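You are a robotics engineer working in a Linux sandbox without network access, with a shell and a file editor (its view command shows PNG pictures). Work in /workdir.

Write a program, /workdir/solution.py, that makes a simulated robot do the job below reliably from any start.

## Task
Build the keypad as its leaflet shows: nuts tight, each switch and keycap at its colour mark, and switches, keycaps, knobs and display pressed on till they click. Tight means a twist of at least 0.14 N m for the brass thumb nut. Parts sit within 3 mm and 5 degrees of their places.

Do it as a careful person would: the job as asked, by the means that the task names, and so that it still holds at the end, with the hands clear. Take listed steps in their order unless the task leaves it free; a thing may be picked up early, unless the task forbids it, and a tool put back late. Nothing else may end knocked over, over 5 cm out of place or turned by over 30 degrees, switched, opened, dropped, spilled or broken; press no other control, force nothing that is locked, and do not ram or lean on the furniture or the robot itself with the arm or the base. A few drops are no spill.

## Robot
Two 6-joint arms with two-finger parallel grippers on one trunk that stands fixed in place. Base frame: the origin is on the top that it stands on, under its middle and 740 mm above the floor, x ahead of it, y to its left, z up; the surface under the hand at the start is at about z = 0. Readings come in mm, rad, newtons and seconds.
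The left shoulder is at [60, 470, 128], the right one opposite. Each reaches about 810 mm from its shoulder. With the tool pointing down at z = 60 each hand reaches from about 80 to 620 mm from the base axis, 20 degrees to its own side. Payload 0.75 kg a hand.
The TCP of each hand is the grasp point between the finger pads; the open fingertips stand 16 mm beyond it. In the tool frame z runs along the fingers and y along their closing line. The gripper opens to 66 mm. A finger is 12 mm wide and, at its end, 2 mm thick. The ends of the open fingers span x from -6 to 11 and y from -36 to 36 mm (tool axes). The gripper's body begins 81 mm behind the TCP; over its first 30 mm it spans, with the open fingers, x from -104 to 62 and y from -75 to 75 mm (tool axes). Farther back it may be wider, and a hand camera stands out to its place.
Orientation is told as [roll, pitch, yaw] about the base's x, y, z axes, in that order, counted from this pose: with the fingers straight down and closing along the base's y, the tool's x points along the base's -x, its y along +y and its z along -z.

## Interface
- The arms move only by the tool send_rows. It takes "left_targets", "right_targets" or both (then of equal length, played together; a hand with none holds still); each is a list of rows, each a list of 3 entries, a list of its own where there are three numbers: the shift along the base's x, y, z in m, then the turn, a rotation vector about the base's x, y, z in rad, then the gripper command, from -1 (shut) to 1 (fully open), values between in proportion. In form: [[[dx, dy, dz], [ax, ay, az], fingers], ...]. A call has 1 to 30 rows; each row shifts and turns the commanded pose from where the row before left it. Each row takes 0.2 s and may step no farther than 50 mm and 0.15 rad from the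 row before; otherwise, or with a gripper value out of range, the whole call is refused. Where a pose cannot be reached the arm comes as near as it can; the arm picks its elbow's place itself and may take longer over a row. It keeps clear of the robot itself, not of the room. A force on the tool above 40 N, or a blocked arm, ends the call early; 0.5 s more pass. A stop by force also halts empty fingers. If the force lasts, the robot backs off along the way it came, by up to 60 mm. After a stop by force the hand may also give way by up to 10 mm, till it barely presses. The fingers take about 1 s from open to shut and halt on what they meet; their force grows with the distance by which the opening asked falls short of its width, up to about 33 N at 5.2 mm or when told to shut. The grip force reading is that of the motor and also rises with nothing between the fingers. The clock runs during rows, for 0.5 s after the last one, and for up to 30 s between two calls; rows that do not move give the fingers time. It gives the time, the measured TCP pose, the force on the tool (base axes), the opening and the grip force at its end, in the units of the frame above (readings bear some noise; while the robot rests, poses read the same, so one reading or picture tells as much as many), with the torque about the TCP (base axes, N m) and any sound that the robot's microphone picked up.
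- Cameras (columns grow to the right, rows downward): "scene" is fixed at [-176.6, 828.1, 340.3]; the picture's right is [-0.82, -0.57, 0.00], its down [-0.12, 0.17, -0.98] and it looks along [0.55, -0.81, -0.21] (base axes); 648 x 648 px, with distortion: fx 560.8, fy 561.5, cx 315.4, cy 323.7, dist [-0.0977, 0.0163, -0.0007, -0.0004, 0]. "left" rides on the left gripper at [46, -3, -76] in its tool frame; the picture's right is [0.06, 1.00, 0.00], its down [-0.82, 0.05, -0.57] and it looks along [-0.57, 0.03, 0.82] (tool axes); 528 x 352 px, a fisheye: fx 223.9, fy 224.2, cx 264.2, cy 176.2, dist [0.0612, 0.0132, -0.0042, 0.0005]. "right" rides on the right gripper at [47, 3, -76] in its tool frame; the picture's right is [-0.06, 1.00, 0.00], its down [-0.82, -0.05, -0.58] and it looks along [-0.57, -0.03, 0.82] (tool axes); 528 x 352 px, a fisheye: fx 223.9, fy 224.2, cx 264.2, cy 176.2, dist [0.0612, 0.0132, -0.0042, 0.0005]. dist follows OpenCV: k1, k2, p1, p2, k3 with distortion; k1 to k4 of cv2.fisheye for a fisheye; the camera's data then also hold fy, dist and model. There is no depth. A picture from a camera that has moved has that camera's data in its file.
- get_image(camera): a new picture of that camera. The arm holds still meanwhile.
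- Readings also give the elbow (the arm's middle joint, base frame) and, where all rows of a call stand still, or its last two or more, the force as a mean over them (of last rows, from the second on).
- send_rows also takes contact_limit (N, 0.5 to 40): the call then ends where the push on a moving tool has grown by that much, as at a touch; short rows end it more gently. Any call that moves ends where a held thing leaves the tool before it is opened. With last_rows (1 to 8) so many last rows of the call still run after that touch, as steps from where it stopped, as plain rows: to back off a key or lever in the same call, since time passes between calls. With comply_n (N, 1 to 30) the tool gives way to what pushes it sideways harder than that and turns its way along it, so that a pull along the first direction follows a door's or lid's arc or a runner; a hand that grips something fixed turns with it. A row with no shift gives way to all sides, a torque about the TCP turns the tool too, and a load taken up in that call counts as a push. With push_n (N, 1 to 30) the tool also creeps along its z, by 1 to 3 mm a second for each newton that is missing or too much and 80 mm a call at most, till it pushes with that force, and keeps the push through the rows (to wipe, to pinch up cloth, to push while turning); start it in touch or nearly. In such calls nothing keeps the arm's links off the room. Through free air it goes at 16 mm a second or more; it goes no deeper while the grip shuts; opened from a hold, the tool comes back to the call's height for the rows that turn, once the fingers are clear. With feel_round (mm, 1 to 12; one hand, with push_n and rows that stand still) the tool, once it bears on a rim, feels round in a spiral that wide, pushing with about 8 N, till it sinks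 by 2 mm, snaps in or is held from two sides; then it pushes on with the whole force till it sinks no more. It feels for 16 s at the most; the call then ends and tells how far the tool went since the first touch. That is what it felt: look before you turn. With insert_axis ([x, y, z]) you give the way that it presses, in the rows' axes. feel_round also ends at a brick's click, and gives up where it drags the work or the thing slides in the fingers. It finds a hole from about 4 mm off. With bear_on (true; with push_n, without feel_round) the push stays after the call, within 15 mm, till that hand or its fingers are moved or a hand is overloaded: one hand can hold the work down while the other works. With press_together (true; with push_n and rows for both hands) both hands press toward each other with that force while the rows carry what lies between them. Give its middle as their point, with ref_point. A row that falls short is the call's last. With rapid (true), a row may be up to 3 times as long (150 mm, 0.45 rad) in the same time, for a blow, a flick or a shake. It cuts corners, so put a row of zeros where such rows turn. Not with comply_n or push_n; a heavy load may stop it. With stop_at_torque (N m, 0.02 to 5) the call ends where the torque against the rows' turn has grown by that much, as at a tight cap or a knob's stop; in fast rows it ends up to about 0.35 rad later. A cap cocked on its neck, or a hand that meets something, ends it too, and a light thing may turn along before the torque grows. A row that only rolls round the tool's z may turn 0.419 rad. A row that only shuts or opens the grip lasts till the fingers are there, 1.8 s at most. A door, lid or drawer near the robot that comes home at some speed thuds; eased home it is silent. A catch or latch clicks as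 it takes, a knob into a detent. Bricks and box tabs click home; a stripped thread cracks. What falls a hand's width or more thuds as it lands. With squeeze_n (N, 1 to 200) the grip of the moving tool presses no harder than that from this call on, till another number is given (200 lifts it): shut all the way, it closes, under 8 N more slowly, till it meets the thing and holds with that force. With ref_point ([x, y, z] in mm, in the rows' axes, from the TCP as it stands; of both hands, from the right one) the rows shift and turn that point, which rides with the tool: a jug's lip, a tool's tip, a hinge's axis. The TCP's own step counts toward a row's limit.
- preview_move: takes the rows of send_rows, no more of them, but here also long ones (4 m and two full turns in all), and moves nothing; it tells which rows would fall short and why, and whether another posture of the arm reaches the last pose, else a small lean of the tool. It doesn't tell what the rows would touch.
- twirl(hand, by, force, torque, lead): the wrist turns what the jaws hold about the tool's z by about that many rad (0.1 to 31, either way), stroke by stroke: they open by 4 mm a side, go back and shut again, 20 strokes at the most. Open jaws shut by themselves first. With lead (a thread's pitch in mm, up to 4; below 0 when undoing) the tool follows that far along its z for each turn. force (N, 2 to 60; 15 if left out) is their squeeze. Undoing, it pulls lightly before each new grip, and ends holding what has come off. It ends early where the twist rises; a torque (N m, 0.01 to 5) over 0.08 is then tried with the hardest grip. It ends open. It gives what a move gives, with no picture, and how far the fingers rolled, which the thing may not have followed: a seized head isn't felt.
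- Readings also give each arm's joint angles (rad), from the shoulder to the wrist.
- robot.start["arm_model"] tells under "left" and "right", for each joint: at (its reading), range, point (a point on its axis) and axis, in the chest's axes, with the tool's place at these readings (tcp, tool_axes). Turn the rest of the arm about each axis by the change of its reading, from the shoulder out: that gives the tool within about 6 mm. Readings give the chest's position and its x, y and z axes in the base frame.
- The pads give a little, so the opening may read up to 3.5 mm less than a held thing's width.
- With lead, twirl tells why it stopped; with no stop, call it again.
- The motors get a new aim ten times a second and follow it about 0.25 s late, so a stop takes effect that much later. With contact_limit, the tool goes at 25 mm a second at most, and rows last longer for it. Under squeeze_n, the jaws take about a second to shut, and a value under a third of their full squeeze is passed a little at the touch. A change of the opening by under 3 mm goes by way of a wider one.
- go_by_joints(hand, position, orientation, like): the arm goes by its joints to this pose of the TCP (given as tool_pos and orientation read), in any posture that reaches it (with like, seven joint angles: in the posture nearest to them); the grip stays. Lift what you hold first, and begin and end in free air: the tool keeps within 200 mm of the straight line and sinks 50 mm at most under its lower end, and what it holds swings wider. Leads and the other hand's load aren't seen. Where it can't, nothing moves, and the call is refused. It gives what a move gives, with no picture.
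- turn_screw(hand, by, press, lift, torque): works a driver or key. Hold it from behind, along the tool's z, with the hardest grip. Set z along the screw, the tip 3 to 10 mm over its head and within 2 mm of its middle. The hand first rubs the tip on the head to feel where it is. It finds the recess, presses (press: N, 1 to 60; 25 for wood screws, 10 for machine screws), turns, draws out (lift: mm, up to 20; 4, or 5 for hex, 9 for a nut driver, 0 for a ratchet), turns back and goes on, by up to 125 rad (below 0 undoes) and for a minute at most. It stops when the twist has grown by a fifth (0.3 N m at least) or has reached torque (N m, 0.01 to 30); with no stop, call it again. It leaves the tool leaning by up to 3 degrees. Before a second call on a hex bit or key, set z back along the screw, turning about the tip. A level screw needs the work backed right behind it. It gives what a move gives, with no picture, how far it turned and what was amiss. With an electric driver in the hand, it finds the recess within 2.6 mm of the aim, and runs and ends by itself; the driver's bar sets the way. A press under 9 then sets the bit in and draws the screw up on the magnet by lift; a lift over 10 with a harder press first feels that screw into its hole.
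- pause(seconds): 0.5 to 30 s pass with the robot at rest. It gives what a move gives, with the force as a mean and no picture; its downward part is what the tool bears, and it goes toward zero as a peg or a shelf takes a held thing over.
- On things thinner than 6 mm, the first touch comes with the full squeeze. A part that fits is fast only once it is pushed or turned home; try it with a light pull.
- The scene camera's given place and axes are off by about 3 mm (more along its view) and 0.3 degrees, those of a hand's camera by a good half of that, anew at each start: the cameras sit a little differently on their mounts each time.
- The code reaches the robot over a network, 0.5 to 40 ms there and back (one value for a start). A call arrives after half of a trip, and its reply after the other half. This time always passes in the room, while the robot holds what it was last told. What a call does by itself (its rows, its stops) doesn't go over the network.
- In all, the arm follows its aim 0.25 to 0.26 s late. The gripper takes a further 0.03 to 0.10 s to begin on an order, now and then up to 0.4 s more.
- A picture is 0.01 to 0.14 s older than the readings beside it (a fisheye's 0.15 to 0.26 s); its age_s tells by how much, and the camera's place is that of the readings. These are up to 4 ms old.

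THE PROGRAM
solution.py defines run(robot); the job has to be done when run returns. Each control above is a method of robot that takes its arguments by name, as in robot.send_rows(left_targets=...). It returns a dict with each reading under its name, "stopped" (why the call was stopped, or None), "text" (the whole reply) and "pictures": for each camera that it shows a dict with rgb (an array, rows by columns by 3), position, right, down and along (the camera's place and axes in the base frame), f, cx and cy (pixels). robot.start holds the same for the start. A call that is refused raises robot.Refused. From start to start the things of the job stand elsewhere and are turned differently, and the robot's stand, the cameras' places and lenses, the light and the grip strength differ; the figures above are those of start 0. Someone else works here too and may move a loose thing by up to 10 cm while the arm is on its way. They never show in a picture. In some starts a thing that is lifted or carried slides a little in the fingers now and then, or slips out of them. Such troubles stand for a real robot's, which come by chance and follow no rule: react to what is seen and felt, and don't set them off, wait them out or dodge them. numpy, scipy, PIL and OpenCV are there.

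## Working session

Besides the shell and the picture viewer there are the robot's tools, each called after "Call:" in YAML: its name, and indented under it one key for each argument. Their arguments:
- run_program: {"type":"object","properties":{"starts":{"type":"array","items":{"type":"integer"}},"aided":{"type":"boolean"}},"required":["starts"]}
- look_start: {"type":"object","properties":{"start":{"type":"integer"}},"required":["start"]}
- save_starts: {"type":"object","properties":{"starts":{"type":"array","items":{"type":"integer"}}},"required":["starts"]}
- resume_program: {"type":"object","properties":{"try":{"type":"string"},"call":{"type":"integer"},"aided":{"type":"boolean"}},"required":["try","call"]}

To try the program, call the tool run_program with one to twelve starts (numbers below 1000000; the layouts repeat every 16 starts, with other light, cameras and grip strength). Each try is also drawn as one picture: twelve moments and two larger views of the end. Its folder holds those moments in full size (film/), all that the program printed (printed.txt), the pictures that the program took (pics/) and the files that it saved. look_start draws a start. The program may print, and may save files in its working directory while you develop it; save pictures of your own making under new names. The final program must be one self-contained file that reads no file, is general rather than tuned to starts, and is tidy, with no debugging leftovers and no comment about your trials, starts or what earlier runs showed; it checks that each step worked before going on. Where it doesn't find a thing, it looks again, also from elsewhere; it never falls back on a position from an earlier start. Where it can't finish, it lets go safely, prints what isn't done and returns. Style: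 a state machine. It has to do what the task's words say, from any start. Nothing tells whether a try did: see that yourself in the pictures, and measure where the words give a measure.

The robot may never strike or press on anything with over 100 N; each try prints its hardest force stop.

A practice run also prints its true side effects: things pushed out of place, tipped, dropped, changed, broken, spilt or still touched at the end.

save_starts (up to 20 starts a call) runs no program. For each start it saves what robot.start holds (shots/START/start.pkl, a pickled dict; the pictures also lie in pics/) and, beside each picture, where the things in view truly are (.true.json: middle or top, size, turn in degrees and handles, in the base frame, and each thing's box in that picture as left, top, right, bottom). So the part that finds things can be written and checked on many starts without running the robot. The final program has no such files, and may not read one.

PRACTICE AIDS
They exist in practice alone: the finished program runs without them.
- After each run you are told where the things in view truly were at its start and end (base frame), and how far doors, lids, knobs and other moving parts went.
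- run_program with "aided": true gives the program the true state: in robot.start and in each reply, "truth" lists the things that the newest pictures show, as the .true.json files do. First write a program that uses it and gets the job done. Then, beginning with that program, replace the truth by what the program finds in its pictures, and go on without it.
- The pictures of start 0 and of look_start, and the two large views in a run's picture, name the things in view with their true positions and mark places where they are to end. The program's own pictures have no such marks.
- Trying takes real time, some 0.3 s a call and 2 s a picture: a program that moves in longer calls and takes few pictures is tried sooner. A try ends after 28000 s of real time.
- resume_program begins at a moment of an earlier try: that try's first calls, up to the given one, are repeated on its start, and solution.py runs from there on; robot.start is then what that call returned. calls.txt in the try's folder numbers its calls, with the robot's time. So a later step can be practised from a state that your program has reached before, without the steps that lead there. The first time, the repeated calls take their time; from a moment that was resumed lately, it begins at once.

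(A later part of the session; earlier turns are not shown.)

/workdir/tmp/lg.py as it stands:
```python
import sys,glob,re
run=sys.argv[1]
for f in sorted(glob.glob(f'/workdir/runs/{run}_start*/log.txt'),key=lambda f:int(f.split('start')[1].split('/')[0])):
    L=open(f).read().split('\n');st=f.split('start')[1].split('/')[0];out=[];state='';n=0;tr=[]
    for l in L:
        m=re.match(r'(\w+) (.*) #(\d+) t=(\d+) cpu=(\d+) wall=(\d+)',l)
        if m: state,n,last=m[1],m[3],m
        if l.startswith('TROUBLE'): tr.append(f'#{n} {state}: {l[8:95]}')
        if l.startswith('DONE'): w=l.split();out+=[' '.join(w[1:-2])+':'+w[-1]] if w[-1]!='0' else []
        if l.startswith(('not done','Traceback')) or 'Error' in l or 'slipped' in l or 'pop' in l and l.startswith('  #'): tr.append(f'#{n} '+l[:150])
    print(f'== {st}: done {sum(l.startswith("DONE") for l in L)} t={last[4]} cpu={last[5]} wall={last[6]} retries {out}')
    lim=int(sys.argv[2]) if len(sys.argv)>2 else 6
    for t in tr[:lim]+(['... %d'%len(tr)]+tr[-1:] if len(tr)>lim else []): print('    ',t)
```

```bash
cd /workdir; cat src/p_job.py
```

```text
# ---------------------------------------------------------------- the job

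MOST_FAILURES = 9
GOOD_SHARE = 0.35       # of a large part's outline that a picture has to bear out
BOARD_TRAVEL = 75.0     # the height at which boards are carried
BOARD_FLOORS = (17, 4, 29)      # about how high a loose board lies: on the rack, on the bench, on the studs
SMALL_PARTS_REGION = np.array([(10, -580), (515, 110)])
BOARDS_REGION = np.array([(60, -120), (540, 450)])


class Step:
    """One board or small part that goes onto the case, or, without a place there, only out of its way."""

    def __init__(self, part, at=None, under=None, near=None):
        self.part, self.under, self.failures = part, under, 0
        self.near = near        # where to fetch it from, if that matters
        self.mounted = False    # whether it has been let go on its seat
        self.twists = []        # what a nut has borne in each stroke
        self.board = part if isinstance(part, Board) else None
        if self.board:
            self.name, self.seat = part.name, pose(part.seat)
        else:
            self.kind, self.name = part[0], f"{part[1]} {part[0]}"
            self.shape, self.fitting = SHAPES[self.kind], FITTINGS[self.kind]
            self.seat = None if at is None else pose((*at, self.fitting.home))


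def leaflet_steps():
    steps = []
    for board in BOARDS:
        steps.append(Step(board, under=steps[-1] if steps else None))
    plate = steps[-1]
    steps += [Step(("nut", "brass"), (x, STUD_Y), plate) for x in STUD_X]
    switches = [Step(("switch", colour), (KEY_X[colour], STUD_Y), plate) for colour in COLOURS]
    steps += switches + [Step(("cap", switch.part[1]), switch.seat[:2, 3], switch) for switch in switches]
    steps.append(Step(("display", "purple"), apply(pose(CIRCUIT.seat), HEADER.mean(axis=0))[:2], plate))
    return steps + [Step(("knob", "grey"), CIRCUIT.seat[:2] + at, plate) for at in ENCODERS]


class Job:
    """The state machine. Each state is a method that returns the next state."""

    def __init__(self, robot):
        self.robot = robot
        self.left, self.right = Arm(robot, "left"), Arm(robot, "right")
        self.arm = self.left            # the arm at work; all poses are as this arm sees them
        self.to_do, self.done, self.left_undone = leaflet_steps(), [], []
        self.mat = self.case = self.case_goal = self.drag = None
        self.case_moves = 0
        self.case_seen = 0.0            # when a picture last bore out both the sides and the ends of the case
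        self.surveyed = False
        self.boards, self.homes = {}, {}    # where each loose board was last seen, and where it can be put back
        self.sightings = []
        self.target = None              # the sighting being fetched, with its pictures and its pose
        self.grip = self.held = None    # the grip in use, and the pose of the held part in the tool's frame

    def run(self):
        state = self.survey
        while state:
            try:
                state = state()
            except Exception as trouble:
                log('TROUBLE',trouble,'' if isinstance(trouble,Trouble) else __import__('traceback').format_exc())  #dbg
                print(f"trouble in {state.__name__}: {trouble}")
                if state == self.finish or not self.to_do:
                    break
                self.step.failures += 1
                state = self.finish if self.step.failures > 2 * MOST_FAILURES else self.recover
        missing = [step.name for step in self.left_undone + self.to_do]
        print("not done: " + ", ".join(missing) if missing else "the keypad is built")

    @property
    def step(self):
        return self.to_do[0]

    # ------------------------------------------------------------ what lies where

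    def keypad(self, *more):
        """The case with all that is on it by now, and with what these further steps add."""
        steps = self.done + list(more)
        blocks = [block(apply(step.seat, square(*step.shape.size)), step.fitting.home) for step in steps if not step.board]
        return stack([step.board for step in steps if step.board], blocks)

    def obstacles(self, but=None):
        """Boxes around the mat, the keypad and the loose small parts."""
        along = self.mat[1] - self.mat[0]
        boxes = [(level(self.mat[0], np.arctan2(along[1], along[0])), [(0, 0, -20), (np.linalg.norm(along), 840, MAT_TOP)])]
        boxes += [(self.case, corners) for corners in self.keypad().blocks + [block(square(*CASE.size), -20)]]
        boxes += [(self.case, block(circle(6, STUD_TOP, (x, STUD_Y)), 0)) for x in STUD_X]
        for sighting in self.sightings:
            score, part = sighting.best()
            if sighting is not but and score > 0.75:
                boxes.append((sighting.fits[part][1], block(square(*SHAPES[part[0]].size + 2), -10)))
            elif sighting is not but and sighting.clearness > 0.25:
                boxes.append((pose(sighting.at), block(square(22, 22, 8), -20)))
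        return boxes

    def free_spot(self, near):
        """A bare place on the mat, close to a point."""
        boards = [footprint(CASE, self.case)] + [footprint(board, frame) for board, frame in self.boards.items()]

        def cost(spot):
            room = [np.linalg.norm((spot - sighting.at)[:2]) - 12 for sighting in self.sightings]
            room += [-inside(corners, spot) for corners in boards]
            room += [inside(self.mat, spot), 540 - reach_of("right", spot)]
            return shortfall(np.array(room) / 42) + np.linalg.norm((spot - near)[:2]) / 600

        return min(ground_grid((210, -370), (440, 10), MAT_TOP, 12.0).reshape(-1, 3), key=cost)

    def look_past(self, view):
        """The picture without the pixels of the thing in the hand."""
        if self.held is not None:
            corners = self.step.board.rim if self.step.board else self.step.shape.corners
            view.blank(apply(view.tool @ self.held, corners))
        return view

    def search(self, board, last_seen, floors):
        """Looks for a large part where it was last seen, then all over the arm's side. Returns its pose."""
        self.arm.gap = self.arm.gap if self.held is not None else FULL_OPENING
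        for all_over in (False, True):
            views = [self.look_past(view) for view in look_from(self.arm, SURVEYS[self.arm.side] * all_over)]
            at = (locate(views, board, floors, BENCH)[0] if all_over else last_seen)[:3, 3]
            views = []
            for _ in range(4):
                views.append(self.look_past(look_at(self.arm, at, 105, views)))
                frame, shares = locate(views, board, floors, at[:2] + [[-170], [170]])
                if min(shares) > GOOD_SHARE and len(views) > 1:
                    return frame
                if shares[0] > GOOD_SHARE:
                    at = (at + frame[:3, 3]) / 2
                elif len(views) > 1:
                    break
        raise Trouble(f"the {board.name} is not to be seen")

    def find_case(self):
        self.case = self.search(self.keypad(), self.case, [MAT_TOP + CASE_FEET])
        self.case_seen = self.arm.reply["time"]

    def measure_case(self, views):
        """Updates the case's pose from these pictures. Its ends, which may glare, need not show every time."""
        views, now = [self.look_past(copy(view)) for view in views], self.arm.reply["time"]
        rounds = [(4, NEAR, True), (4, WIDE, True)] + [(1.5, NEAR, False)] * (now < self.case_seen + 90)
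        for lengthwise, reaches, with_ends in rounds:
            frame, (sides, ends) = follow_outlines(views, self.keypad(), level(self.case[:3, 3], yaw_of(self.case)),
                                                   (lengthwise, 4, 3, 0.006, 0.006, 0.03), reaches)
            log('  case #%d'%views[-1].n,ps(frame),'by',(inverse(self.case)@frame)[:3,3].round(1),'%.2f %.2f'%(sides,ends),*follow_outlines.last)  #dbg
            if sides > GOOD_SHARE and (ends > GOOD_SHARE or not with_ends):
                self.case, self.case_seen = frame, now if with_ends else self.case_seen
                return
        self.arm.rise(30)
        self.find_case()
        raise Trouble("the case was not where it had been")

    def use(self, arm):
        if arm is not self.arm:
            park(self.arm)
            self.arm = arm
            self.find_case()

    def sight(self, views, region):
        """Replaces the sightings in a region by those in these pictures, the wanted part on the keypad included."""
        self.sightings = [old for old in self.sightings if np.any(old.at[:2] < region[0]) or np.any(old.at[:2] > region[1])]
        self.sightings += find_sightings(views, footprint(CASE, self.case), region)
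        if self.done and not self.step.board:
            alike = [step.seat[:3, 3] for step in self.done if not step.board and step.part[1] == self.step.part[1]]
            alike += [CIRCUIT.seat + (*at, 0) for at in ENCODERS]
            self.sightings += find_strays(views, self.case, self.step.part, apply(self.case, alike))

    def look_around(self, at):
        views = []
        for _ in range(3):
            views.append(look_at(self.arm, at, 100, views))
        self.sight(views, np.clip(at[:2] + [[-130], [130]], *SMALL_PARTS_REGION))

    def seen_on_seat(self, view):
        """Whether the part shows on its seat, in this picture or else in one from elsewhere."""
        step, views = self.step, [view]
        while True:
            self.measure_case(views[-1:])
            seat = self.case @ step.seat
            score, frame = Matcher(views[-1], apply(seat, step.shape.middle), step.shape, 6).match(seat)
            log('  on seat %.2f'%score,(inverse(seat)@frame)[:2,3].round(1),paint_of(patches_of(views[-1:],step.kind,frame),step.kind,frame))  #dbg
            seen = score > 0.45 and np.linalg.norm(step_to(seat, frame)[:2]) < 4.5
            if seen or len(views) > 1:
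                return seen
            views.append(look_at(self.arm, seat[:3, 3], 55, views))

    # ------------------------------------------------------------ states: the course of the job

    def survey(self):
        """Calibrates both arms and notes where the boards, the mat, the case and the small parts lie."""
        self.arm = self.left
        views = calibrate(self.left)
        self.boards = {board: locate(views, board, BOARD_FLOORS[:2], BOARDS_REGION)[0] for board in BOARDS}
        self.arm = self.right
        views = calibrate(self.right)
        self.mat = find_mat(views)
        self.case, shares = locate(views, CASE, [MAT_TOP + CASE_FEET], BENCH)
        if min(shares) < GOOD_SHARE:
            self.find_case()
        self.sight(views, SMALL_PARTS_REGION)
        align(self.right, views, touch_mat(self.right, [self.free_spot(near) for near in TOUCH_PLACES]))
        self.mat, self.surveyed = find_mat(views), True
        if min(shares) > GOOD_SHARE:
            self.case = follow_outlines(views, CASE, self.case, (8, 8, 10, 0.01, 0.01, 0.05), WIDE)[0]
        log('  case after touches',ps(self.case))  #dbg
        return self.choose_step

    def choose_step(self):
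        while self.to_do and (self.step.failures > MOST_FAILURES or self.step.under in self.left_undone):
            self.left_undone.append(self.to_do.pop(0))
        if not self.to_do:
            return self.finish
        if not self.surveyed:
            return self.survey
        if self.step.seat is not None and self.plan_case():
            return self.clear_way
        self.use(self.left if self.step.board else self.right)
        if self.step.mounted:
            return self.check_board if self.step.board else self.check_part
        return self.find_board if self.step.board else self.find_part

    def plan_case(self):
        """Whether the case has to be moved; if so, sets its goal and the next drag toward it."""
        for_boards = self.step.board is not None
        now = awkwardness(self.case, for_boards, self.mat)
        margin = 0.9 if self.case_goal is None and (self.done or self.case_moves) else 0.3
        if now > margin and self.case_goal is None:
            self.case_goal = place_for_case(
                self.case, for_boards, self.mat, [point for board, frame in self.boards.items() for point in apply(frame, board.rim)],
                [sighting.at for sighting in self.sightings if sighting.best()[0] > 0.75])
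        self.drag = None
        if now > margin and now > awkwardness(self.case_goal, for_boards, self.mat) + margin and self.case_moves < 14:
            self.drag = next_drag(self.case, self.case_goal, self.mat, self.arm.side)
        log('  awkward %.2f'%now,'goal',None if self.case_goal is None else (ps(self.case_goal),'%.2f'%awkwardness(self.case_goal,for_boards,self.mat)),self.drag and (self.drag.side,self.drag.end,ps(self.drag.way[-1])))  #dbg
        self.case_goal = self.case_goal if self.drag else None
        return self.drag is not None

    def clear_way(self):
        """Has a small part set aside if it lies where the case is to go."""
        self.case_moves += 1
        for sighting in self.sightings:
            score, part = sighting.best()
            if score > 0.75 and self.case_moves < 8 and in_the_way(self.drag.way, self.case_goal, sighting.at)[0]:
                self.to_do.insert(0, Step(part, near=sighting.at))
                return self.choose_step
        return self.move_case

    def step_done(self):
        log('DONE',self.step.name,'failures',self.step.failures)  #dbg
        self.done.append(self.to_do.pop(0))
        return self.choose_step

    def recover(self):
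        """Lifts the hand clear, and goes on with or without the part in it."""
        if self.held is None and self.arm.gap == 0:
            self.arm.set_gap(36)
        self.arm.rise(40)
        if self.held is None:
            return self.choose_step
        if not self.arm.holds(self.grip.width):
            return self.lose_part
        take_anew = self.step.failures % 3 == 0 or self.step.seat is None or not self.grip.direct
        if self.step.board:
            return self.put_board_back if take_anew else self.lay_board
        return self.set_part_down if take_anew else self.check_hold

    def lose_part(self):
        """The part has left the fingers; it is looked for where it may have fallen."""
        at = apply(self.arm.true_pose(), self.held[:3, 3])
        print(f"the {self.step.name} slipped out of the fingers")
        self.held = None
        self.arm.set_gap(FULL_OPENING)
        if self.step.board:
            self.boards[self.step.board] = pose(np.r_[at[:2], RACK_TOP])
        else:
            self.look_around(at * (1, 1, 0) + 15 * UP)
        return self.choose_step

    def finish(self):
        if self.held is not None:
            self.put_board_back() if self.step.board else self.set_part_down()
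        self.arm.rise(30)
        park(self.arm)

    # ------------------------------------------------------------ states: the case and the boards
< truncated lines 289-451 >
...alg.norm(off[:3] / (3, 3, 4)) > 1 or np.linalg.norm(off[3:]) > 0.045:
            raise Trouble(f"the {step.name} does not lie on its seat")
        del self.boards[step.board]
        return self.step_done

    # ------------------------------------------------------------ states: fetching a small part

    def find_part(self):
        """Takes a close look at the likeliest sighting of the part."""
        arm, part = self.arm, self.step.part
        arm.gap = FULL_OPENING
        likely = [sighting for sighting in self.sightings if part not in sighting.ruled_out and sighting.rating(part) > 0.33]
        if self.step.near is not None:
            likely = [sighting for sighting in likely if np.linalg.norm(sighting.at - self.step.near) < 25]
            if not likely:
                self.to_do.pop(0)
                return self.choose_step
        if not likely:
            self.sight(look_from(arm, SURVEYS[arm.side]), SMALL_PARTS_REGION)
            raise Trouble(f"the {self.step.name} had to be searched for anew")
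        sighting = self.target = max(likely, key=lambda entry: entry.rating(part))
        expected = sighting.best()[0] > 0.75
        sighting.ruled_out.add(part)
        sighting.inspect(lambda earlier: look_at(arm, sighting.at, 35, earlier), part)
        log('  inspect',part,sighting.at.round(),[v.n for v in sighting.views],{p[0][:3]+p[1][:3]:round(f[0],2) for p,f in sighting.fits.items() if p},ps(sighting.fits[part][1]) if part in sighting.fits else '')  #dbg
        score, seen = sighting.best()
        if seen == part and score > 0.68:
            sighting.ruled_out.clear()
            return self.pick_part
        if expected and score < 0.68:
            self.look_around(sighting.at)
            raise Trouble(f"the {self.step.name} is not where it had been")
        return self.find_part

    def pick_part(self):
        arm, step, sighting = self.arm, self.step, self.target
        frame = sighting.fits[step.part][1]
        upright, lowest = tilt_of(frame) < 0.16, step.shape.lowest(frame)
        frame = level(frame[:3, 3], yaw_of(frame)) if upright else frame
        # On the bench, the floor tells the height better than the pictures do.
        lift = MAT_TOP * (inside(self.mat, sighting.at) + lowest > 0.5) - step.shape.lowest(frame)
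        if not sighting.floor and (upright or abs(lift) < 5):
            frame = raised(frame, lift)
        options = grips(arm.side, step.kind, frame, self.obstacles(but=sighting))
        grip = next((grip for grip in options[:16] if arm.can_go(raised(grip.part @ grip.tool, 3))), None)
        if grip is None:
            raise Trouble(f"there is no way to take hold of the {step.name}")
        log('  grip cost %.2f'%grip.cost,'direct',grip.direct,'gap',grip.gap,ps(grip.part@grip.tool@hand_down((0,0,0))))  #dbg
        arm.gap, frame = grip.gap, grip.part
        arm.arrive(raised(frame @ grip.tool, 35))
        lean, standing = 0.1 * (not upright), upright and not sighting.floor
        spreads = (3, 3, 3 * (not standing), lean, lean, max(lean, 0.15 * bool(step.shape.period)))
        clear = apply(frame, step.shape.corners)[:, 2].max() + 3 - apply(frame @ grip.tool, finger_ends(20))[:, 2].min()
        for height in (clear, 4):
            sighting.views = ([] if standing else sighting.views) + [arm.look()]
            frame = fit_shape(patches_of(sighting.views, step.kind, frame), step.part, frame, spreads, (3, 2, 1, 0, 0))
            score = likeness(sighting.views[-1:], step.kind, frame)
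            log('  pre #%d'%sighting.views[-1].n,ps(frame),'%.2f'%score)  #dbg
            if score < 0.3:
                raise Trouble(f"the {step.name} has moved")
            arm.land(raised(frame @ grip.tool, height), 1.2 if height > 4 else 0.8)
        arm.sink_to((frame @ grip.tool)[2, 3])
        arm.set_gap(0)
        if not arm.holds(grip.width):
            arm.set_gap(grip.gap)
            raise Trouble(f"the fingers missed the {step.name}")
        # The pads centre and square the part; they leave its place and its lean along their faces as it was.
        off = step_to(inverse(grip.tool), inverse(arm.true_pose()) @ frame)
        self.grip, self.held = grip, nudged(inverse(grip.tool), off * (1, 0, 1, 0, 1, 0))
        log('  shut',arm.reading('opening'),'off',off.round(2))  #dbg
        self.sightings = [other for other in self.sightings if np.linalg.norm((other.at - sighting.at)[:2]) > 12]
        arm.shift(35 * UP, pace=12)
        return self.check_hold if grip.direct and step.seat is not None else self.set_part_down

    def measure_part(self):
        """Updates the pose of the part in the hand. One picture tells little of its depth and lean."""
        arm, step = self.arm, self.step
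        if not arm.holds(self.grip.width):
            raise Trouble(f"the {step.name} is no longer in the hand")
        view = arm.look().in_tool()
        patches = patches_of([view], step.kind, self.held)
        frame = fit_shape(patches, step.part, self.held, (4, 0.5, 4, 0.01, 0.15, 0.01), (4, 3, 2, 1, 0, 0, 0))
        loose = frame  #dbg
        if abs(step_to(self.held, frame)[4]) < 0.2:
            before, after = (apply(entry, step.shape.middle) - view.camera[:3, 3] for entry in (self.held, frame))
            slid = abs(after[2] - before[2]) > 3
            shift = after * (1 if slid else before[2] / after[2]) - before
            frame = fit_shape(patches, step.part, pose(shift) @ self.held, (2, 0.5, 2 * slid, 0, 0, 0), (1, 0, 0))
        log('  hold #%d'%view.n,'loose',(step_to(self.held,loose)*[1,1,1,57,57,57]).round(1),'%.2f'%likeness([view],step.kind,loose),'taken',step_to(self.held,frame)[:3].round(1),'%.2f'%likeness([view],step.kind,frame),'at',frame[:3,3].round(1))  #dbg
        self.held = frame

    def set_part_down(self):
        """Stands the part on a bare place, as upright as it goes, to take it anew from there."""
        arm, step = self.arm, self.step
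        spot = self.free_spot(np.array([300, -230, 0]))
        goal = setting_down(arm.side, step.kind, self.held, spot, self.obstacles())
        arm.arrive(raised(goal, 35))
        self.measure_part()
        goal = setting_down(arm.side, step.kind, self.held, spot, self.obstacles())
        log('  set down',ps(goal@self.held),'tool',ps(goal@hand_down((0,0,0))))  #dbg
        arm.arrive(raised(goal, 20), over=0)
        arm.land(raised(goal, 10), 2.0)
        arm.feel_down(18)
        frame = arm.true_pose() @ self.held
        arm.set_gap(self.grip.width + 10)
        self.held = None
        self.sightings.append(Sighting(apply(frame, step.shape.middle), 0.5, {step.part: (0.76, frame)}, disturbed=True))
        step.failures += 1
        arm.rise(45)
        return self.choose_step

    # ------------------------------------------------------------ states: mounting a small part

    def at_seat(self, tool, height):
        """This tool pose, given in the part's frame, with the part this high over its seat and either way round."""
        # The camera sees the case best when it looks from the middle toward the nearer end.
        seat, side = self.step.seat, self.arm.side
        tools = [self.case @ seat @ level((0, 0, 0), np.pi * (seat[0, 3] < 0) + turn) @ tool for turn in (0, np.pi)]
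        return raised(tools[strain(side, tools[0]) > strain(side, tools[1]) + 0.4], height)

    def mounting_pose(self, height):
        """The tool pose that has the held part this high over where it first meets its seat."""
        return self.at_seat(inverse(self.held), self.step.fitting.entry - self.step.fitting.home + height)

    def check_hold(self):
        """Measures the part in the fingers against the bare mat beside the keypad."""
        tool = self.mounting_pose(20)
        tool[:2, 3] = self.free_spot(tool[:3, 3])[:2]
        self.arm.go(tool, over=75)
        self.measure_part()
        off = step_to(inverse(self.grip.tool), self.held)
        if abs(off[0]) > 4 or not -3 < off[2] < 3.5 or abs(off[4]) > 0.1:
            return self.set_part_down
        return self.align_part

    def align_part(self):
        """Looks at the seat and brings the part close over it."""
        arm = self.arm
        arm.arrive(self.mounting_pose(30) @ pose((-30, 0, 0)), over=75)
        overview = arm.look()
        self.measure_case([overview])
        for attempt in range(3):
            arm.land(self.mounting_pose(6), 0.55)
            if not attempt:
                self.measure_case([overview, arm.look()])
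            miss = step_to(arm.true_pose(), self.mounting_pose(6))
            log('  hover miss',(miss*[1,1,1,57,57,57]).round(1))  #dbg
            if np.linalg.norm(miss[:2]) < 0.7 and abs(miss[2]) < 3:
                break
        if not arm.holds(self.grip.width):
            raise Trouble(f"the {self.step.name} is no longer in the hand")
        return self.start_nut if self.step.kind == "nut" else self.press_part

    def above_seat(self):
        return (inverse(self.case @ self.step.seat) @ self.arm.true_pose() @ self.held)[:3, 3]

    def press_part(self):
        """Presses the part on until it clicks; where it bears on a rim, the hand feels round for the way in."""
        arm, step = self.arm, self.step
        arm.sounds, found = "", step.fitting.found - step.fitting.home
        arm.press(step.fitting.force, self.above_seat()[2] + 6, lightly=self.above_seat()[2] - found)
        log('  pressed',arm.clicked(),self.above_seat().round(1))  #dbg
        if not arm.clicked() and self.above_seat()[2] > found and arm.holds(self.grip.width):
            arm.feel_round(step.fitting.force)
            log('  felt round',arm.clicked(),self.above_seat().round(1))  #dbg
        if not arm.clicked() and (self.above_seat()[2] > found or step.kind == "cap" or not arm.holds(self.grip.width)):
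            raise Trouble(f"the {step.name} did not go in")
        arm.set_gap(self.grip.width + 7)
        self.held = None
        arm.rise(45)
        step.mounted = arm.clicked()
        return self.check_part if step.mounted else self.press_from_above

    def press_from_above(self):
        """Pushes a part that has gone in but has not clicked, with the shut fingers."""
        arm, step = self.arm, self.step
        yaw = yaw_of(arm.true_pose() @ hand_down((0, 0, 0)))
        top = grip_pose(apply(self.case @ step.seat, step.shape.height * UP), yaw)
        arm.set_gap(0)
        arm.land(raised(top, 10), 0.8)
        arm.press(step.fitting.force + 4, 18)
        log('  top press',arm.clicked(),(inverse(top)@arm.true_pose())[:3,3].round(1))  #dbg
        arm.rise(40)
        arm.set_gap(40)
        step.mounted = arm.clicked()
        return self.check_part if step.mounted else self.take_back

    def take_back(self):
        """The part is not home, so it counts as a loose part that lies on the keypad."""
        step = self.step
        frame, step.mounted, step.twists = self.case @ step.seat, False, []
        self.sightings.append(Sighting(apply(frame, step.shape.middle), 0.5, {step.part: (0.76, frame)}, True, frame[2, 3]))
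        raise Trouble(f"the {step.name} is not home")

    def check_part(self):
        """Looks whether the part that was let go is on its seat."""
        self.arm.gap = 40
        self.arm.go(self.at_seat(grip_pose((0, 0, 0)) @ pose((-15, 0, 0)), 48), over=75)
        if not self.seen_on_seat(self.arm.look()):
            return self.take_back
        return self.take_nut_anew if self.step.kind == "nut" else self.step_done

    # ------------------------------------------------------------ states: the nuts

    def start_nut(self):
        """Sets the nut onto the stud and loosens the grip."""
        arm = self.arm
        if not arm.feel_down(11):
            raise Trouble("the nut did not meet the stud")
        log('  on stud',self.above_seat().round(1))  #dbg
        if np.linalg.norm(self.above_seat()[:2]) > 1.3 and self.step.failures < 4:
            raise Trouble("the nut came down beside the stud's middle")
        self.held, self.step.mounted = None, True
        arm.set_gap(0, 15)
        return self.run_nut_down

    def regrip_nut(self, squeeze):
        """Opens the fingers, rolls back, and shuts them again around the stud. Returns whether they hold the nut."""
        arm = self.arm
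        arm.set_gap(28)
        between_tips = apply(arm.true_pose(), (FINGER_MIDDLE - NUT_OFF_MIDDLE, 0, FINGERTIP))
        off = apply(self.case @ self.step.seat, 5.5 * UP) - between_tips
        arm.shift(np.clip(0.4 * off, -2, 2))
        arm.roll_to(-2.2)
        arm.set_gap(0, squeeze)
        log('    regrip off',off.round(1),'op',arm.reading('opening'))  #dbg
        return arm.holds(self.step.shape.size[0])

    def leave_nut(self):
        self.arm.set_gap(32)
        self.arm.rise(45)

    def run_nut_down(self):
        """Turns the nut with a light grip until it goes hard."""
        for _ in range(14):
            if self.arm.roll_to(2.5, stop_at_torque=0.1) or not self.regrip_nut(15):
                break
        self.leave_nut()
        return self.check_part

    def take_nut_anew(self):
        """Centres the open fingers around the nut."""
        arm, around = self.arm, self.at_seat(grip_pose((0, 0, 0)) @ pose((NUT_OFF_MIDDLE, 0, 0)), self.step.fitting.tips)
        arm.gap = 32
        arm.arrive(raised(around, 20), over=0.1)
        arm.land(raised(around, 3), 0.8)
        arm.sink_to(around[2, 3])
        return self.tighten_nut

    def twist_nut(self, idle):
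        """One short stroke. Returns the highest twist that the nut has borne, beyond the wrist's idle twist."""
        twists = []
        while len(twists) < 5 and self.arm.sure_of_aim and max(twists, default=0) < TIGHT + 0.05:
            self.arm.roll(0.2, 0.1)
            twists.append(self.arm.twist() - idle)
        log('    twists',np.round(twists,2),'idle %.2f'%idle)  #dbg
        return max(twists, default=0)

    def tighten_nut(self):
        """Turns the nut with the hardest grip until it has twice borne more than the twist asked for."""
        arm, step, idle = self.arm, self.step, []
        for _ in range(3):
            arm.roll(0.1)
            idle.append(arm.twist())
        for stroke in range(6):
            if not arm.sure_of_aim or not self.regrip_nut(200):
                break
            step.twists.append(self.twist_nut(np.mean(idle)))
            if sorted([0] + step.twists)[-2] > TIGHT + (0.03 if len(step.twists) < 6 else 0.01):
                self.leave_nut()
                return self.step_done
            if stroke and max(step.twists[-2:]) < 0.06 and step.failures < MOST_FAILURES and self.regrip_nut(15):
                step.failures, step.twists = step.failures + 1, []
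                return self.run_nut_down
        bare_stud = stroke == 0 and arm.reading("opening") < 8
        self.leave_nut()
        if bare_stud:
            return self.take_back
        raise Trouble("the nut is not tight yet")


def run(robot):
    Job(robot).run()
```

```bash
cd /workdir; sed -n 286,455p src/p_job.py
```

```text
        park(self.arm)

    # ------------------------------------------------------------ states: the case and the boards

    def move_case(self):
        """Leads one end of the case toward where both arms reach it, by the stud or by the nut on it."""
        self.use(self.left if self.drag.side == "left" else self.right)
        arm, end = self.arm, self.drag.end
        top = max([CASE.size[2]] + [step.board.seat[2] + step.board.size[2] for step in self.done if step.board])
        grip, arm.gap = raised(self.drag.grip, top - CASE.size[2]), FULL_OPENING
        arm.arrive(raised(self.case @ grip, 50))
        self.measure_case([arm.look()])
        arm.gap = 34
        arm.land(raised(self.case @ grip, 8), 1.5)
        arm.sink_to((self.case @ grip)[2, 3] + 1.5)
        arm.set_gap(0)
        log('  shut',arm.reading('opening'),arm.reading('finger_force'))  #dbg
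        nuts = [step for step in self.done if not step.board and step.kind == "nut" and step.seat[0, 3] * end > 0]
        if arm.holds(SHAPES["nut"].size[0] if nuts else 5):
            floor = arm.true_pose()[2, 3]
            for _ in range(5):
                if arm.true_pose()[2, 3] < floor + 6:
                    arm.shift(8 * UP, pace=4, rest=2)
            way = dragged(self.case, end, self.drag.way[-1])
            lifted = step_to(arm.to_read(way[0] @ grip), arm.aim)
            log('  lifted',lifted.round(2),'real %.1f'%(arm.true_pose()[2,3]-floor))  #dbg
            stopped = arm.follow([nudged(arm.to_read(frame @ grip), lifted) for frame in way[1:] + way[-1:]])
            for _ in range(3):
                short = step_to(arm.true_pose(), way[-1] @ grip)[:2]
                if not stopped and np.linalg.norm(short) > 5:
                    stopped = arm.shift(np.clip(short, -20, 20), pace=6, rest=2)
            self.case = raised(arm.true_pose() @ inverse(grip), floor - arm.true_pose()[2, 3])
            log('  at end real %.1f'%(arm.true_pose()[2,3]-floor),arm.reading('contact_force'))  #dbg
            arm.sink_to(floor + 2, beyond=20)
        arm.set_gap(34)
        arm.rise(50)
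        for step in nuts:
            step.twists = []
            self.done.remove(step)
            self.to_do.insert(0, step)
        self.find_case()
        return self.choose_step

    def find_board(self):
        """Takes a close look at the case and at the board, and chooses the grip."""
        arm, board = self.arm, self.step.board
        arm.gap = FULL_OPENING
        if self.step.failures:
            self.boards[board] = self.search(board, self.boards[board], BOARD_FLOORS)
        lying, seat = self.boards[board], self.case @ self.step.seat
        if board is DAMPER and np.sin(yaw_of(lying)) > 0:
            lying = lying @ level((0, 0, 0), np.pi)
        tool = min(board_grips(), key=lambda grip: strain(arm.side, lying @ grip) + strain(arm.side, seat @ grip)
                   + reach_of(arm.side, (seat @ grip)[:3, 3]) / 500)
        # A board that has come to lie on the case hides it; it goes back to its place first.
        on_case = beside_case(self.case, apply(lying, board.rim)).min() < 3 and board in self.homes
        if not on_case:
            arm.go(board_view(seat, tool))
            self.measure_case([arm.look()])
        arm.arrive(board_view(lying, tool))
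        view = arm.look()
        lying, shares = follow_outlines([view], board, lying, (6, 6, 4, 0.1, 0.02, 0.05), WIDE[1:])
        log('  board #%d'%view.n,ps(lying),shares.round(2),*follow_outlines.last)  #dbg
        if min(shares) < 0.7 * GOOD_SHARE:
            raise Trouble(f"the {board.name} is not where it had been")
        away = 0 if on_case else away_from_mat(view, board, lying)
        if not on_case and (away or board not in self.homes):
            self.homes[board] = lying @ pose((0, 24 * away, 0))
        if board is CIRCUIT and (on_case or away):
            self.grip = Grip(0, lying, by_header(tool), 5, 18, False)
        else:
            self.grip = Grip(0, lying, tool, board.size[1], board.size[1] + 14, not on_case)
        return self.pick_board

    def pick_board(self):
        arm, grip = self.arm, self.grip
        tool = grip.part @ grip.tool
        arm.gap = min(grip.gap, FULL_OPENING)
        arm.land(raised(tool, 10), 1.2)
        if grip.direct and grip.part[2, 3] > RACK_TOP - 5:
            arm.sink_to(tool[2, 3])
        else:
            arm.feel_down(arm.true_pose()[2, 3] - tool[2, 3] + 2)
        arm.set_gap(0)
        log('  shut',arm.reading('opening'),(inverse(tool)@arm.true_pose())[:3,3].round(1))  #dbg
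        if not arm.holds(grip.width):
            arm.set_gap(grip.gap)
            raise Trouble(f"the fingers missed the {self.step.name}")
        self.held = inverse(arm.true_pose()) @ grip.part
        arm.shift(40 * UP, pace=10)
        return self.lay_board if grip.direct else self.put_board_back

    def put_board_back(self):
        arm, home = self.arm, self.homes[self.step.board]
        arm.arrive(raised(home @ inverse(self.held), 30), over=BOARD_TRAVEL, pace=30)
        arm.feel_down(34)
        arm.set_gap(self.grip.gap)
        self.held, self.boards[self.step.board] = None, home
        self.step.failures += 1
        arm.rise(45)
        return self.choose_step

    def measure_board(self, view, spreads, reaches):
        """Updates the pose of the board in the hand. Returns whether the picture bears it out."""
        if not self.arm.holds(self.grip.width):
            raise Trouble(f"the {self.step.name} is no longer in the hand")
        frame, shares = follow_outlines([view], self.step.board, view.tool @ self.held, spreads, reaches)
        log('  held #%d'%view.n,ps(inverse(view.tool@self.held)@frame),shares.round(2),*follow_outlines.last,'to seat',ps(inverse(self.case@self.step.seat)@frame))  #dbg
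        if min(shares) > 0.7 * GOOD_SHARE:
            self.held = inverse(view.tool) @ frame
        return min(shares) > 0.7 * GOOD_SHARE

    def lay_board(self):
        """Lowers the board over the studs and lets go above its seat, for it to slide down them."""
        arm, step = self.arm, self.step

        def goal(height):
            return raised(self.case @ step.seat @ inverse(self.held), height)

        arm.arrive(goal(38), over=BOARD_TRAVEL, pace=30)
        view = arm.look()
        if not (self.measure_board(view, (2, 2, 2, 0.03, 0.03, 0.02), NEAR)
                or self.measure_board(view, (6, 6, 6, 0.1, 0.1, 0.05), (20,) + WIDE)):
            raise Trouble(f"the {step.name} has shifted in the fingers")
        hover = STUD_TOP - step.seat[2, 3] + 5
        for _ in range(4):
            arm.land(goal(hover), 0.6)
            view = arm.look()
            self.measure_board(view, (1, 1, 1.5, 0.01, 0.015, 0.01), NEAR)
            self.measure_case([view])
            log('  holes',self.hole_misses().round(1).tolist())  #dbg
            if np.linalg.norm(self.hole_misses()[:, :2], axis=1).max() < 1.0:
                break
        # Beside the circuit board there is no room for a finger below the top of the rim.
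        arm.sink_to(goal(9.5 if step.board is CIRCUIT else 2)[2, 3])
        if step.board is not CIRCUIT:
            self.measure_board(arm.look(), (2, 2, 2, 0.03, 0.05, 0.02), NEAR)
            log('  holes sunk',self.hole_misses().round(1).tolist())  #dbg
            if self.hole_misses()[:, 2].max() > -1.5:
                raise Trouble(f"the {step.name} did not go over the studs")
        arm.set_gap(self.grip.width + 8)
        self.held, step.mounted = None, True
        arm.rise(45)
        return self.check_board

    def hole_misses(self):
        """Where the holes of the board in the hand are, each counted from the top of its stud."""
        studs = np.array([(x, STUD_Y, STUD_TOP) for x in STUD_X])
        holes = (studs - self.step.seat[:3, 3]) * (1, 1, 0)
        return apply(inverse(self.case) @ self.arm.true_pose() @ self.held, holes) - studs

    def check_board(self):
        """Looks whether the board lies flat on its seat, judged against the case in the same picture."""
        arm, step = self.arm, self.step
        self.boards[step.board] = self.case @ step.seat
        arm.gap, step.mounted = FULL_OPENING, False
        arm.go(board_view(self.case @ step.seat, self.grip.tool), over=0)
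        view, below = arm.look(), self.keypad()
        below.blocks = self.keypad(step).blocks
        case, shares = follow_outlines([view], below, self.case, (4, 4, 3, 0.006, 0.006, 0.03))
        log('  case under it',(inverse(self.case)@case)[:3,3].round(1),shares.round(2),*follow_outlines.last)  #dbg
        self.case = case if shares[0] > GOOD_SHARE else self.case
        frame, shares = follow_outlines([view], step.board, self.case @ step.seat, (3, 3, 3, 0.03, 0.03, 0.02))
        off = step_to(self.case @ step.seat, frame)
        log('  laid #%d'%view.n,ps(inverse(self.case@step.seat)@frame),shares.round(2),*follow_outlines.last)  #dbg
        if min(shares) < 0.7 * GOOD_SHARE or np.linalg.norm(off[:3] / (3, 3, 4)) > 1 or np.linalg.norm(off[3:]) > 0.045:
            raise Trouble(f"the {step.name} does not lie on its seat")
        del self.boards[step.board]
        return self.step_done
```

```bash
cd /workdir; python3 tmp/lg.py 028 14
```

```text
== 32: done 11 t=1365 cpu=161 wall=2203 retries ['brown switch:2']
     #688 not done: brass nut
== 34: done 12 t=1516 cpu=151 wall=2551 retries ['blue switch:1']
== 35: done 11 t=1366 cpu=172 wall=2177 retries ['white cap:1', 'purple display:1']
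     #593   #602 send_rows  | heard: pop, pop
     #679 not done: brass nut
== 36: done 4 t=1505 cpu=234 wall=2581 retries ['brass nut:1']
     #372 take_back: the grey knob is not home 
     #373 find_part: the grey knob is not where it had been 
     #445 take_back: the grey knob is not home 
     #446 find_part: the grey knob is not where it had been 
     #474 align_part: the right arm was stopped on its way: stopped in row 5 (right hand): the held thing lef
     #486 the red switch slipped out of the fingers
     #561 check_hold: the right arm was stopped on its way: stopped in row 20 (right hand): the held thing le
     #564 the red switch slipped out of the fingers
     #723 not done: grey knob, red switch, red cap, white switch, grey knob, white cap, purple display, brass nut
== 37: done 0 t=561 cpu=149 wall=1043 retries []
     #0 survey: the right hand cannot look at [  52. -445.    3.] 
     #59 survey: the right hand cannot look at [  38. -490.   -1.] 
     #118 survey: the right hand cannot look at [  37. -490.   -2.] 
     #177 survey: the right hand cannot look at [  38. -490.   -1.] 
     #236 survey: the right hand cannot look at [  37. -490.   -2.] 
     #295 not done: circuit board, damper, switch plate, brass nut, brass nut, red switch, brown switch, blue switch, white switch, green switch, yellow switch,
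== 39: done 12 t=1481 cpu=181 wall=2495 retries ['brown switch:1', 'brass nut:1', 'purple display:1']
     #98 find_part: the brass nut is not where it had been 
     #597   #605 send_rows  | heard: pop, pop
     #627 find_part: the purple display had to be searched for anew 
== 40: done 11 t=1384 cpu=199 wall=2297 retries ['grey knob:1', 'brown switch:3', 'white switch:1']
     #254 find_part: the brown switch had to be searched for anew 
     #540 align_part: the case was not where it had been 
     #630   #633 send_rows  | heard: pop
     #681 not done: brass nut
== 41: done 2 t=586 cpu=87 wall=1082 retries []
     #196 lay_board: the switch plate did not go over the studs 
     #209 lay_board: the switch plate did not go over the studs 
     #222 lay_board: the switch plate did not go over the studs 
     #256 lay_board: the switch plate did not go over the studs 
     #270 lay_board: the switch plate did not go over the studs 
     #292 not done: switch plate, grey knob, white switch, white cap, brass nut, red switch, grey knob, red cap, purple display, brass nut
== 43: done 2 t=590 cpu=104 wall=1056 retries []
     #199 lay_board: the switch plate did not go over the studs 
     #230 check_board: the switch plate does not lie on its seat 
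     #241 pick_board: the fingers missed the switch plate 
     #256 pick_board: the fingers missed the switch plate 
     #271 pick_board: the fingers missed the switch plate 
     #280 not done: switch plate, grey knob, brown switch, brown cap, brass nut, white switch, grey knob, white cap, purple display, brass nut
== 45: done 2 t=748 cpu=94 wall=1283 retries ['circuit board:1', 'damper:1']
     #181 lay_board: the case was not where it had been 
     #223 lay_board: the damper did not go over the studs 
     #270 lay_board: the switch plate did not go over the studs 
     #283 lay_board: the switch plate did not go over the studs 
     #296 lay_board: the switch plate did not go over the studs 
     #330 lay_board: the switch plate did not go over the studs 
     #349 lay_board: the switch plate did not go over the studs 
     #374 not done: switch plate, grey knob, red switch, red cap, brass nut, white switch, grey knob, white cap, purple display, brass nut
== 46: done 0 t=479 cpu=88 wall=831 retries []
     #160 pick_board: the fingers missed the circuit board 
     #185 lay_board: the left arm was stopped on its way: stopped in row 29 (left hand): the held thing left
     #188 the circuit board slipped out of the fingers
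     #239 lay_board: the left arm was stopped on its way: stopped in row 19 (left hand): the held thing left
     #242 the circuit board slipped out of the fingers
     #243 not done: circuit board, damper, switch plate, grey knob, brown switch, brown cap, brass nut, white switch, grey knob, white cap, purple display, bras
== 47: done 4 t=1340 cpu=181 wall=2098 retries []
     #514 take_back: the grey knob is not home 
     #515 find_part: the right hand cannot look at [496.  53.  34.] 
     #590 take_back: the grey knob is not home 
     #591 find_part: the right hand cannot look at [496.  51.  33.] 
     #618 find_part: the grey knob had to be searched for anew 
     #694 not done: grey knob, white cap, brass nut, brown switch, grey knob, brown cap, purple display, brass nut
```

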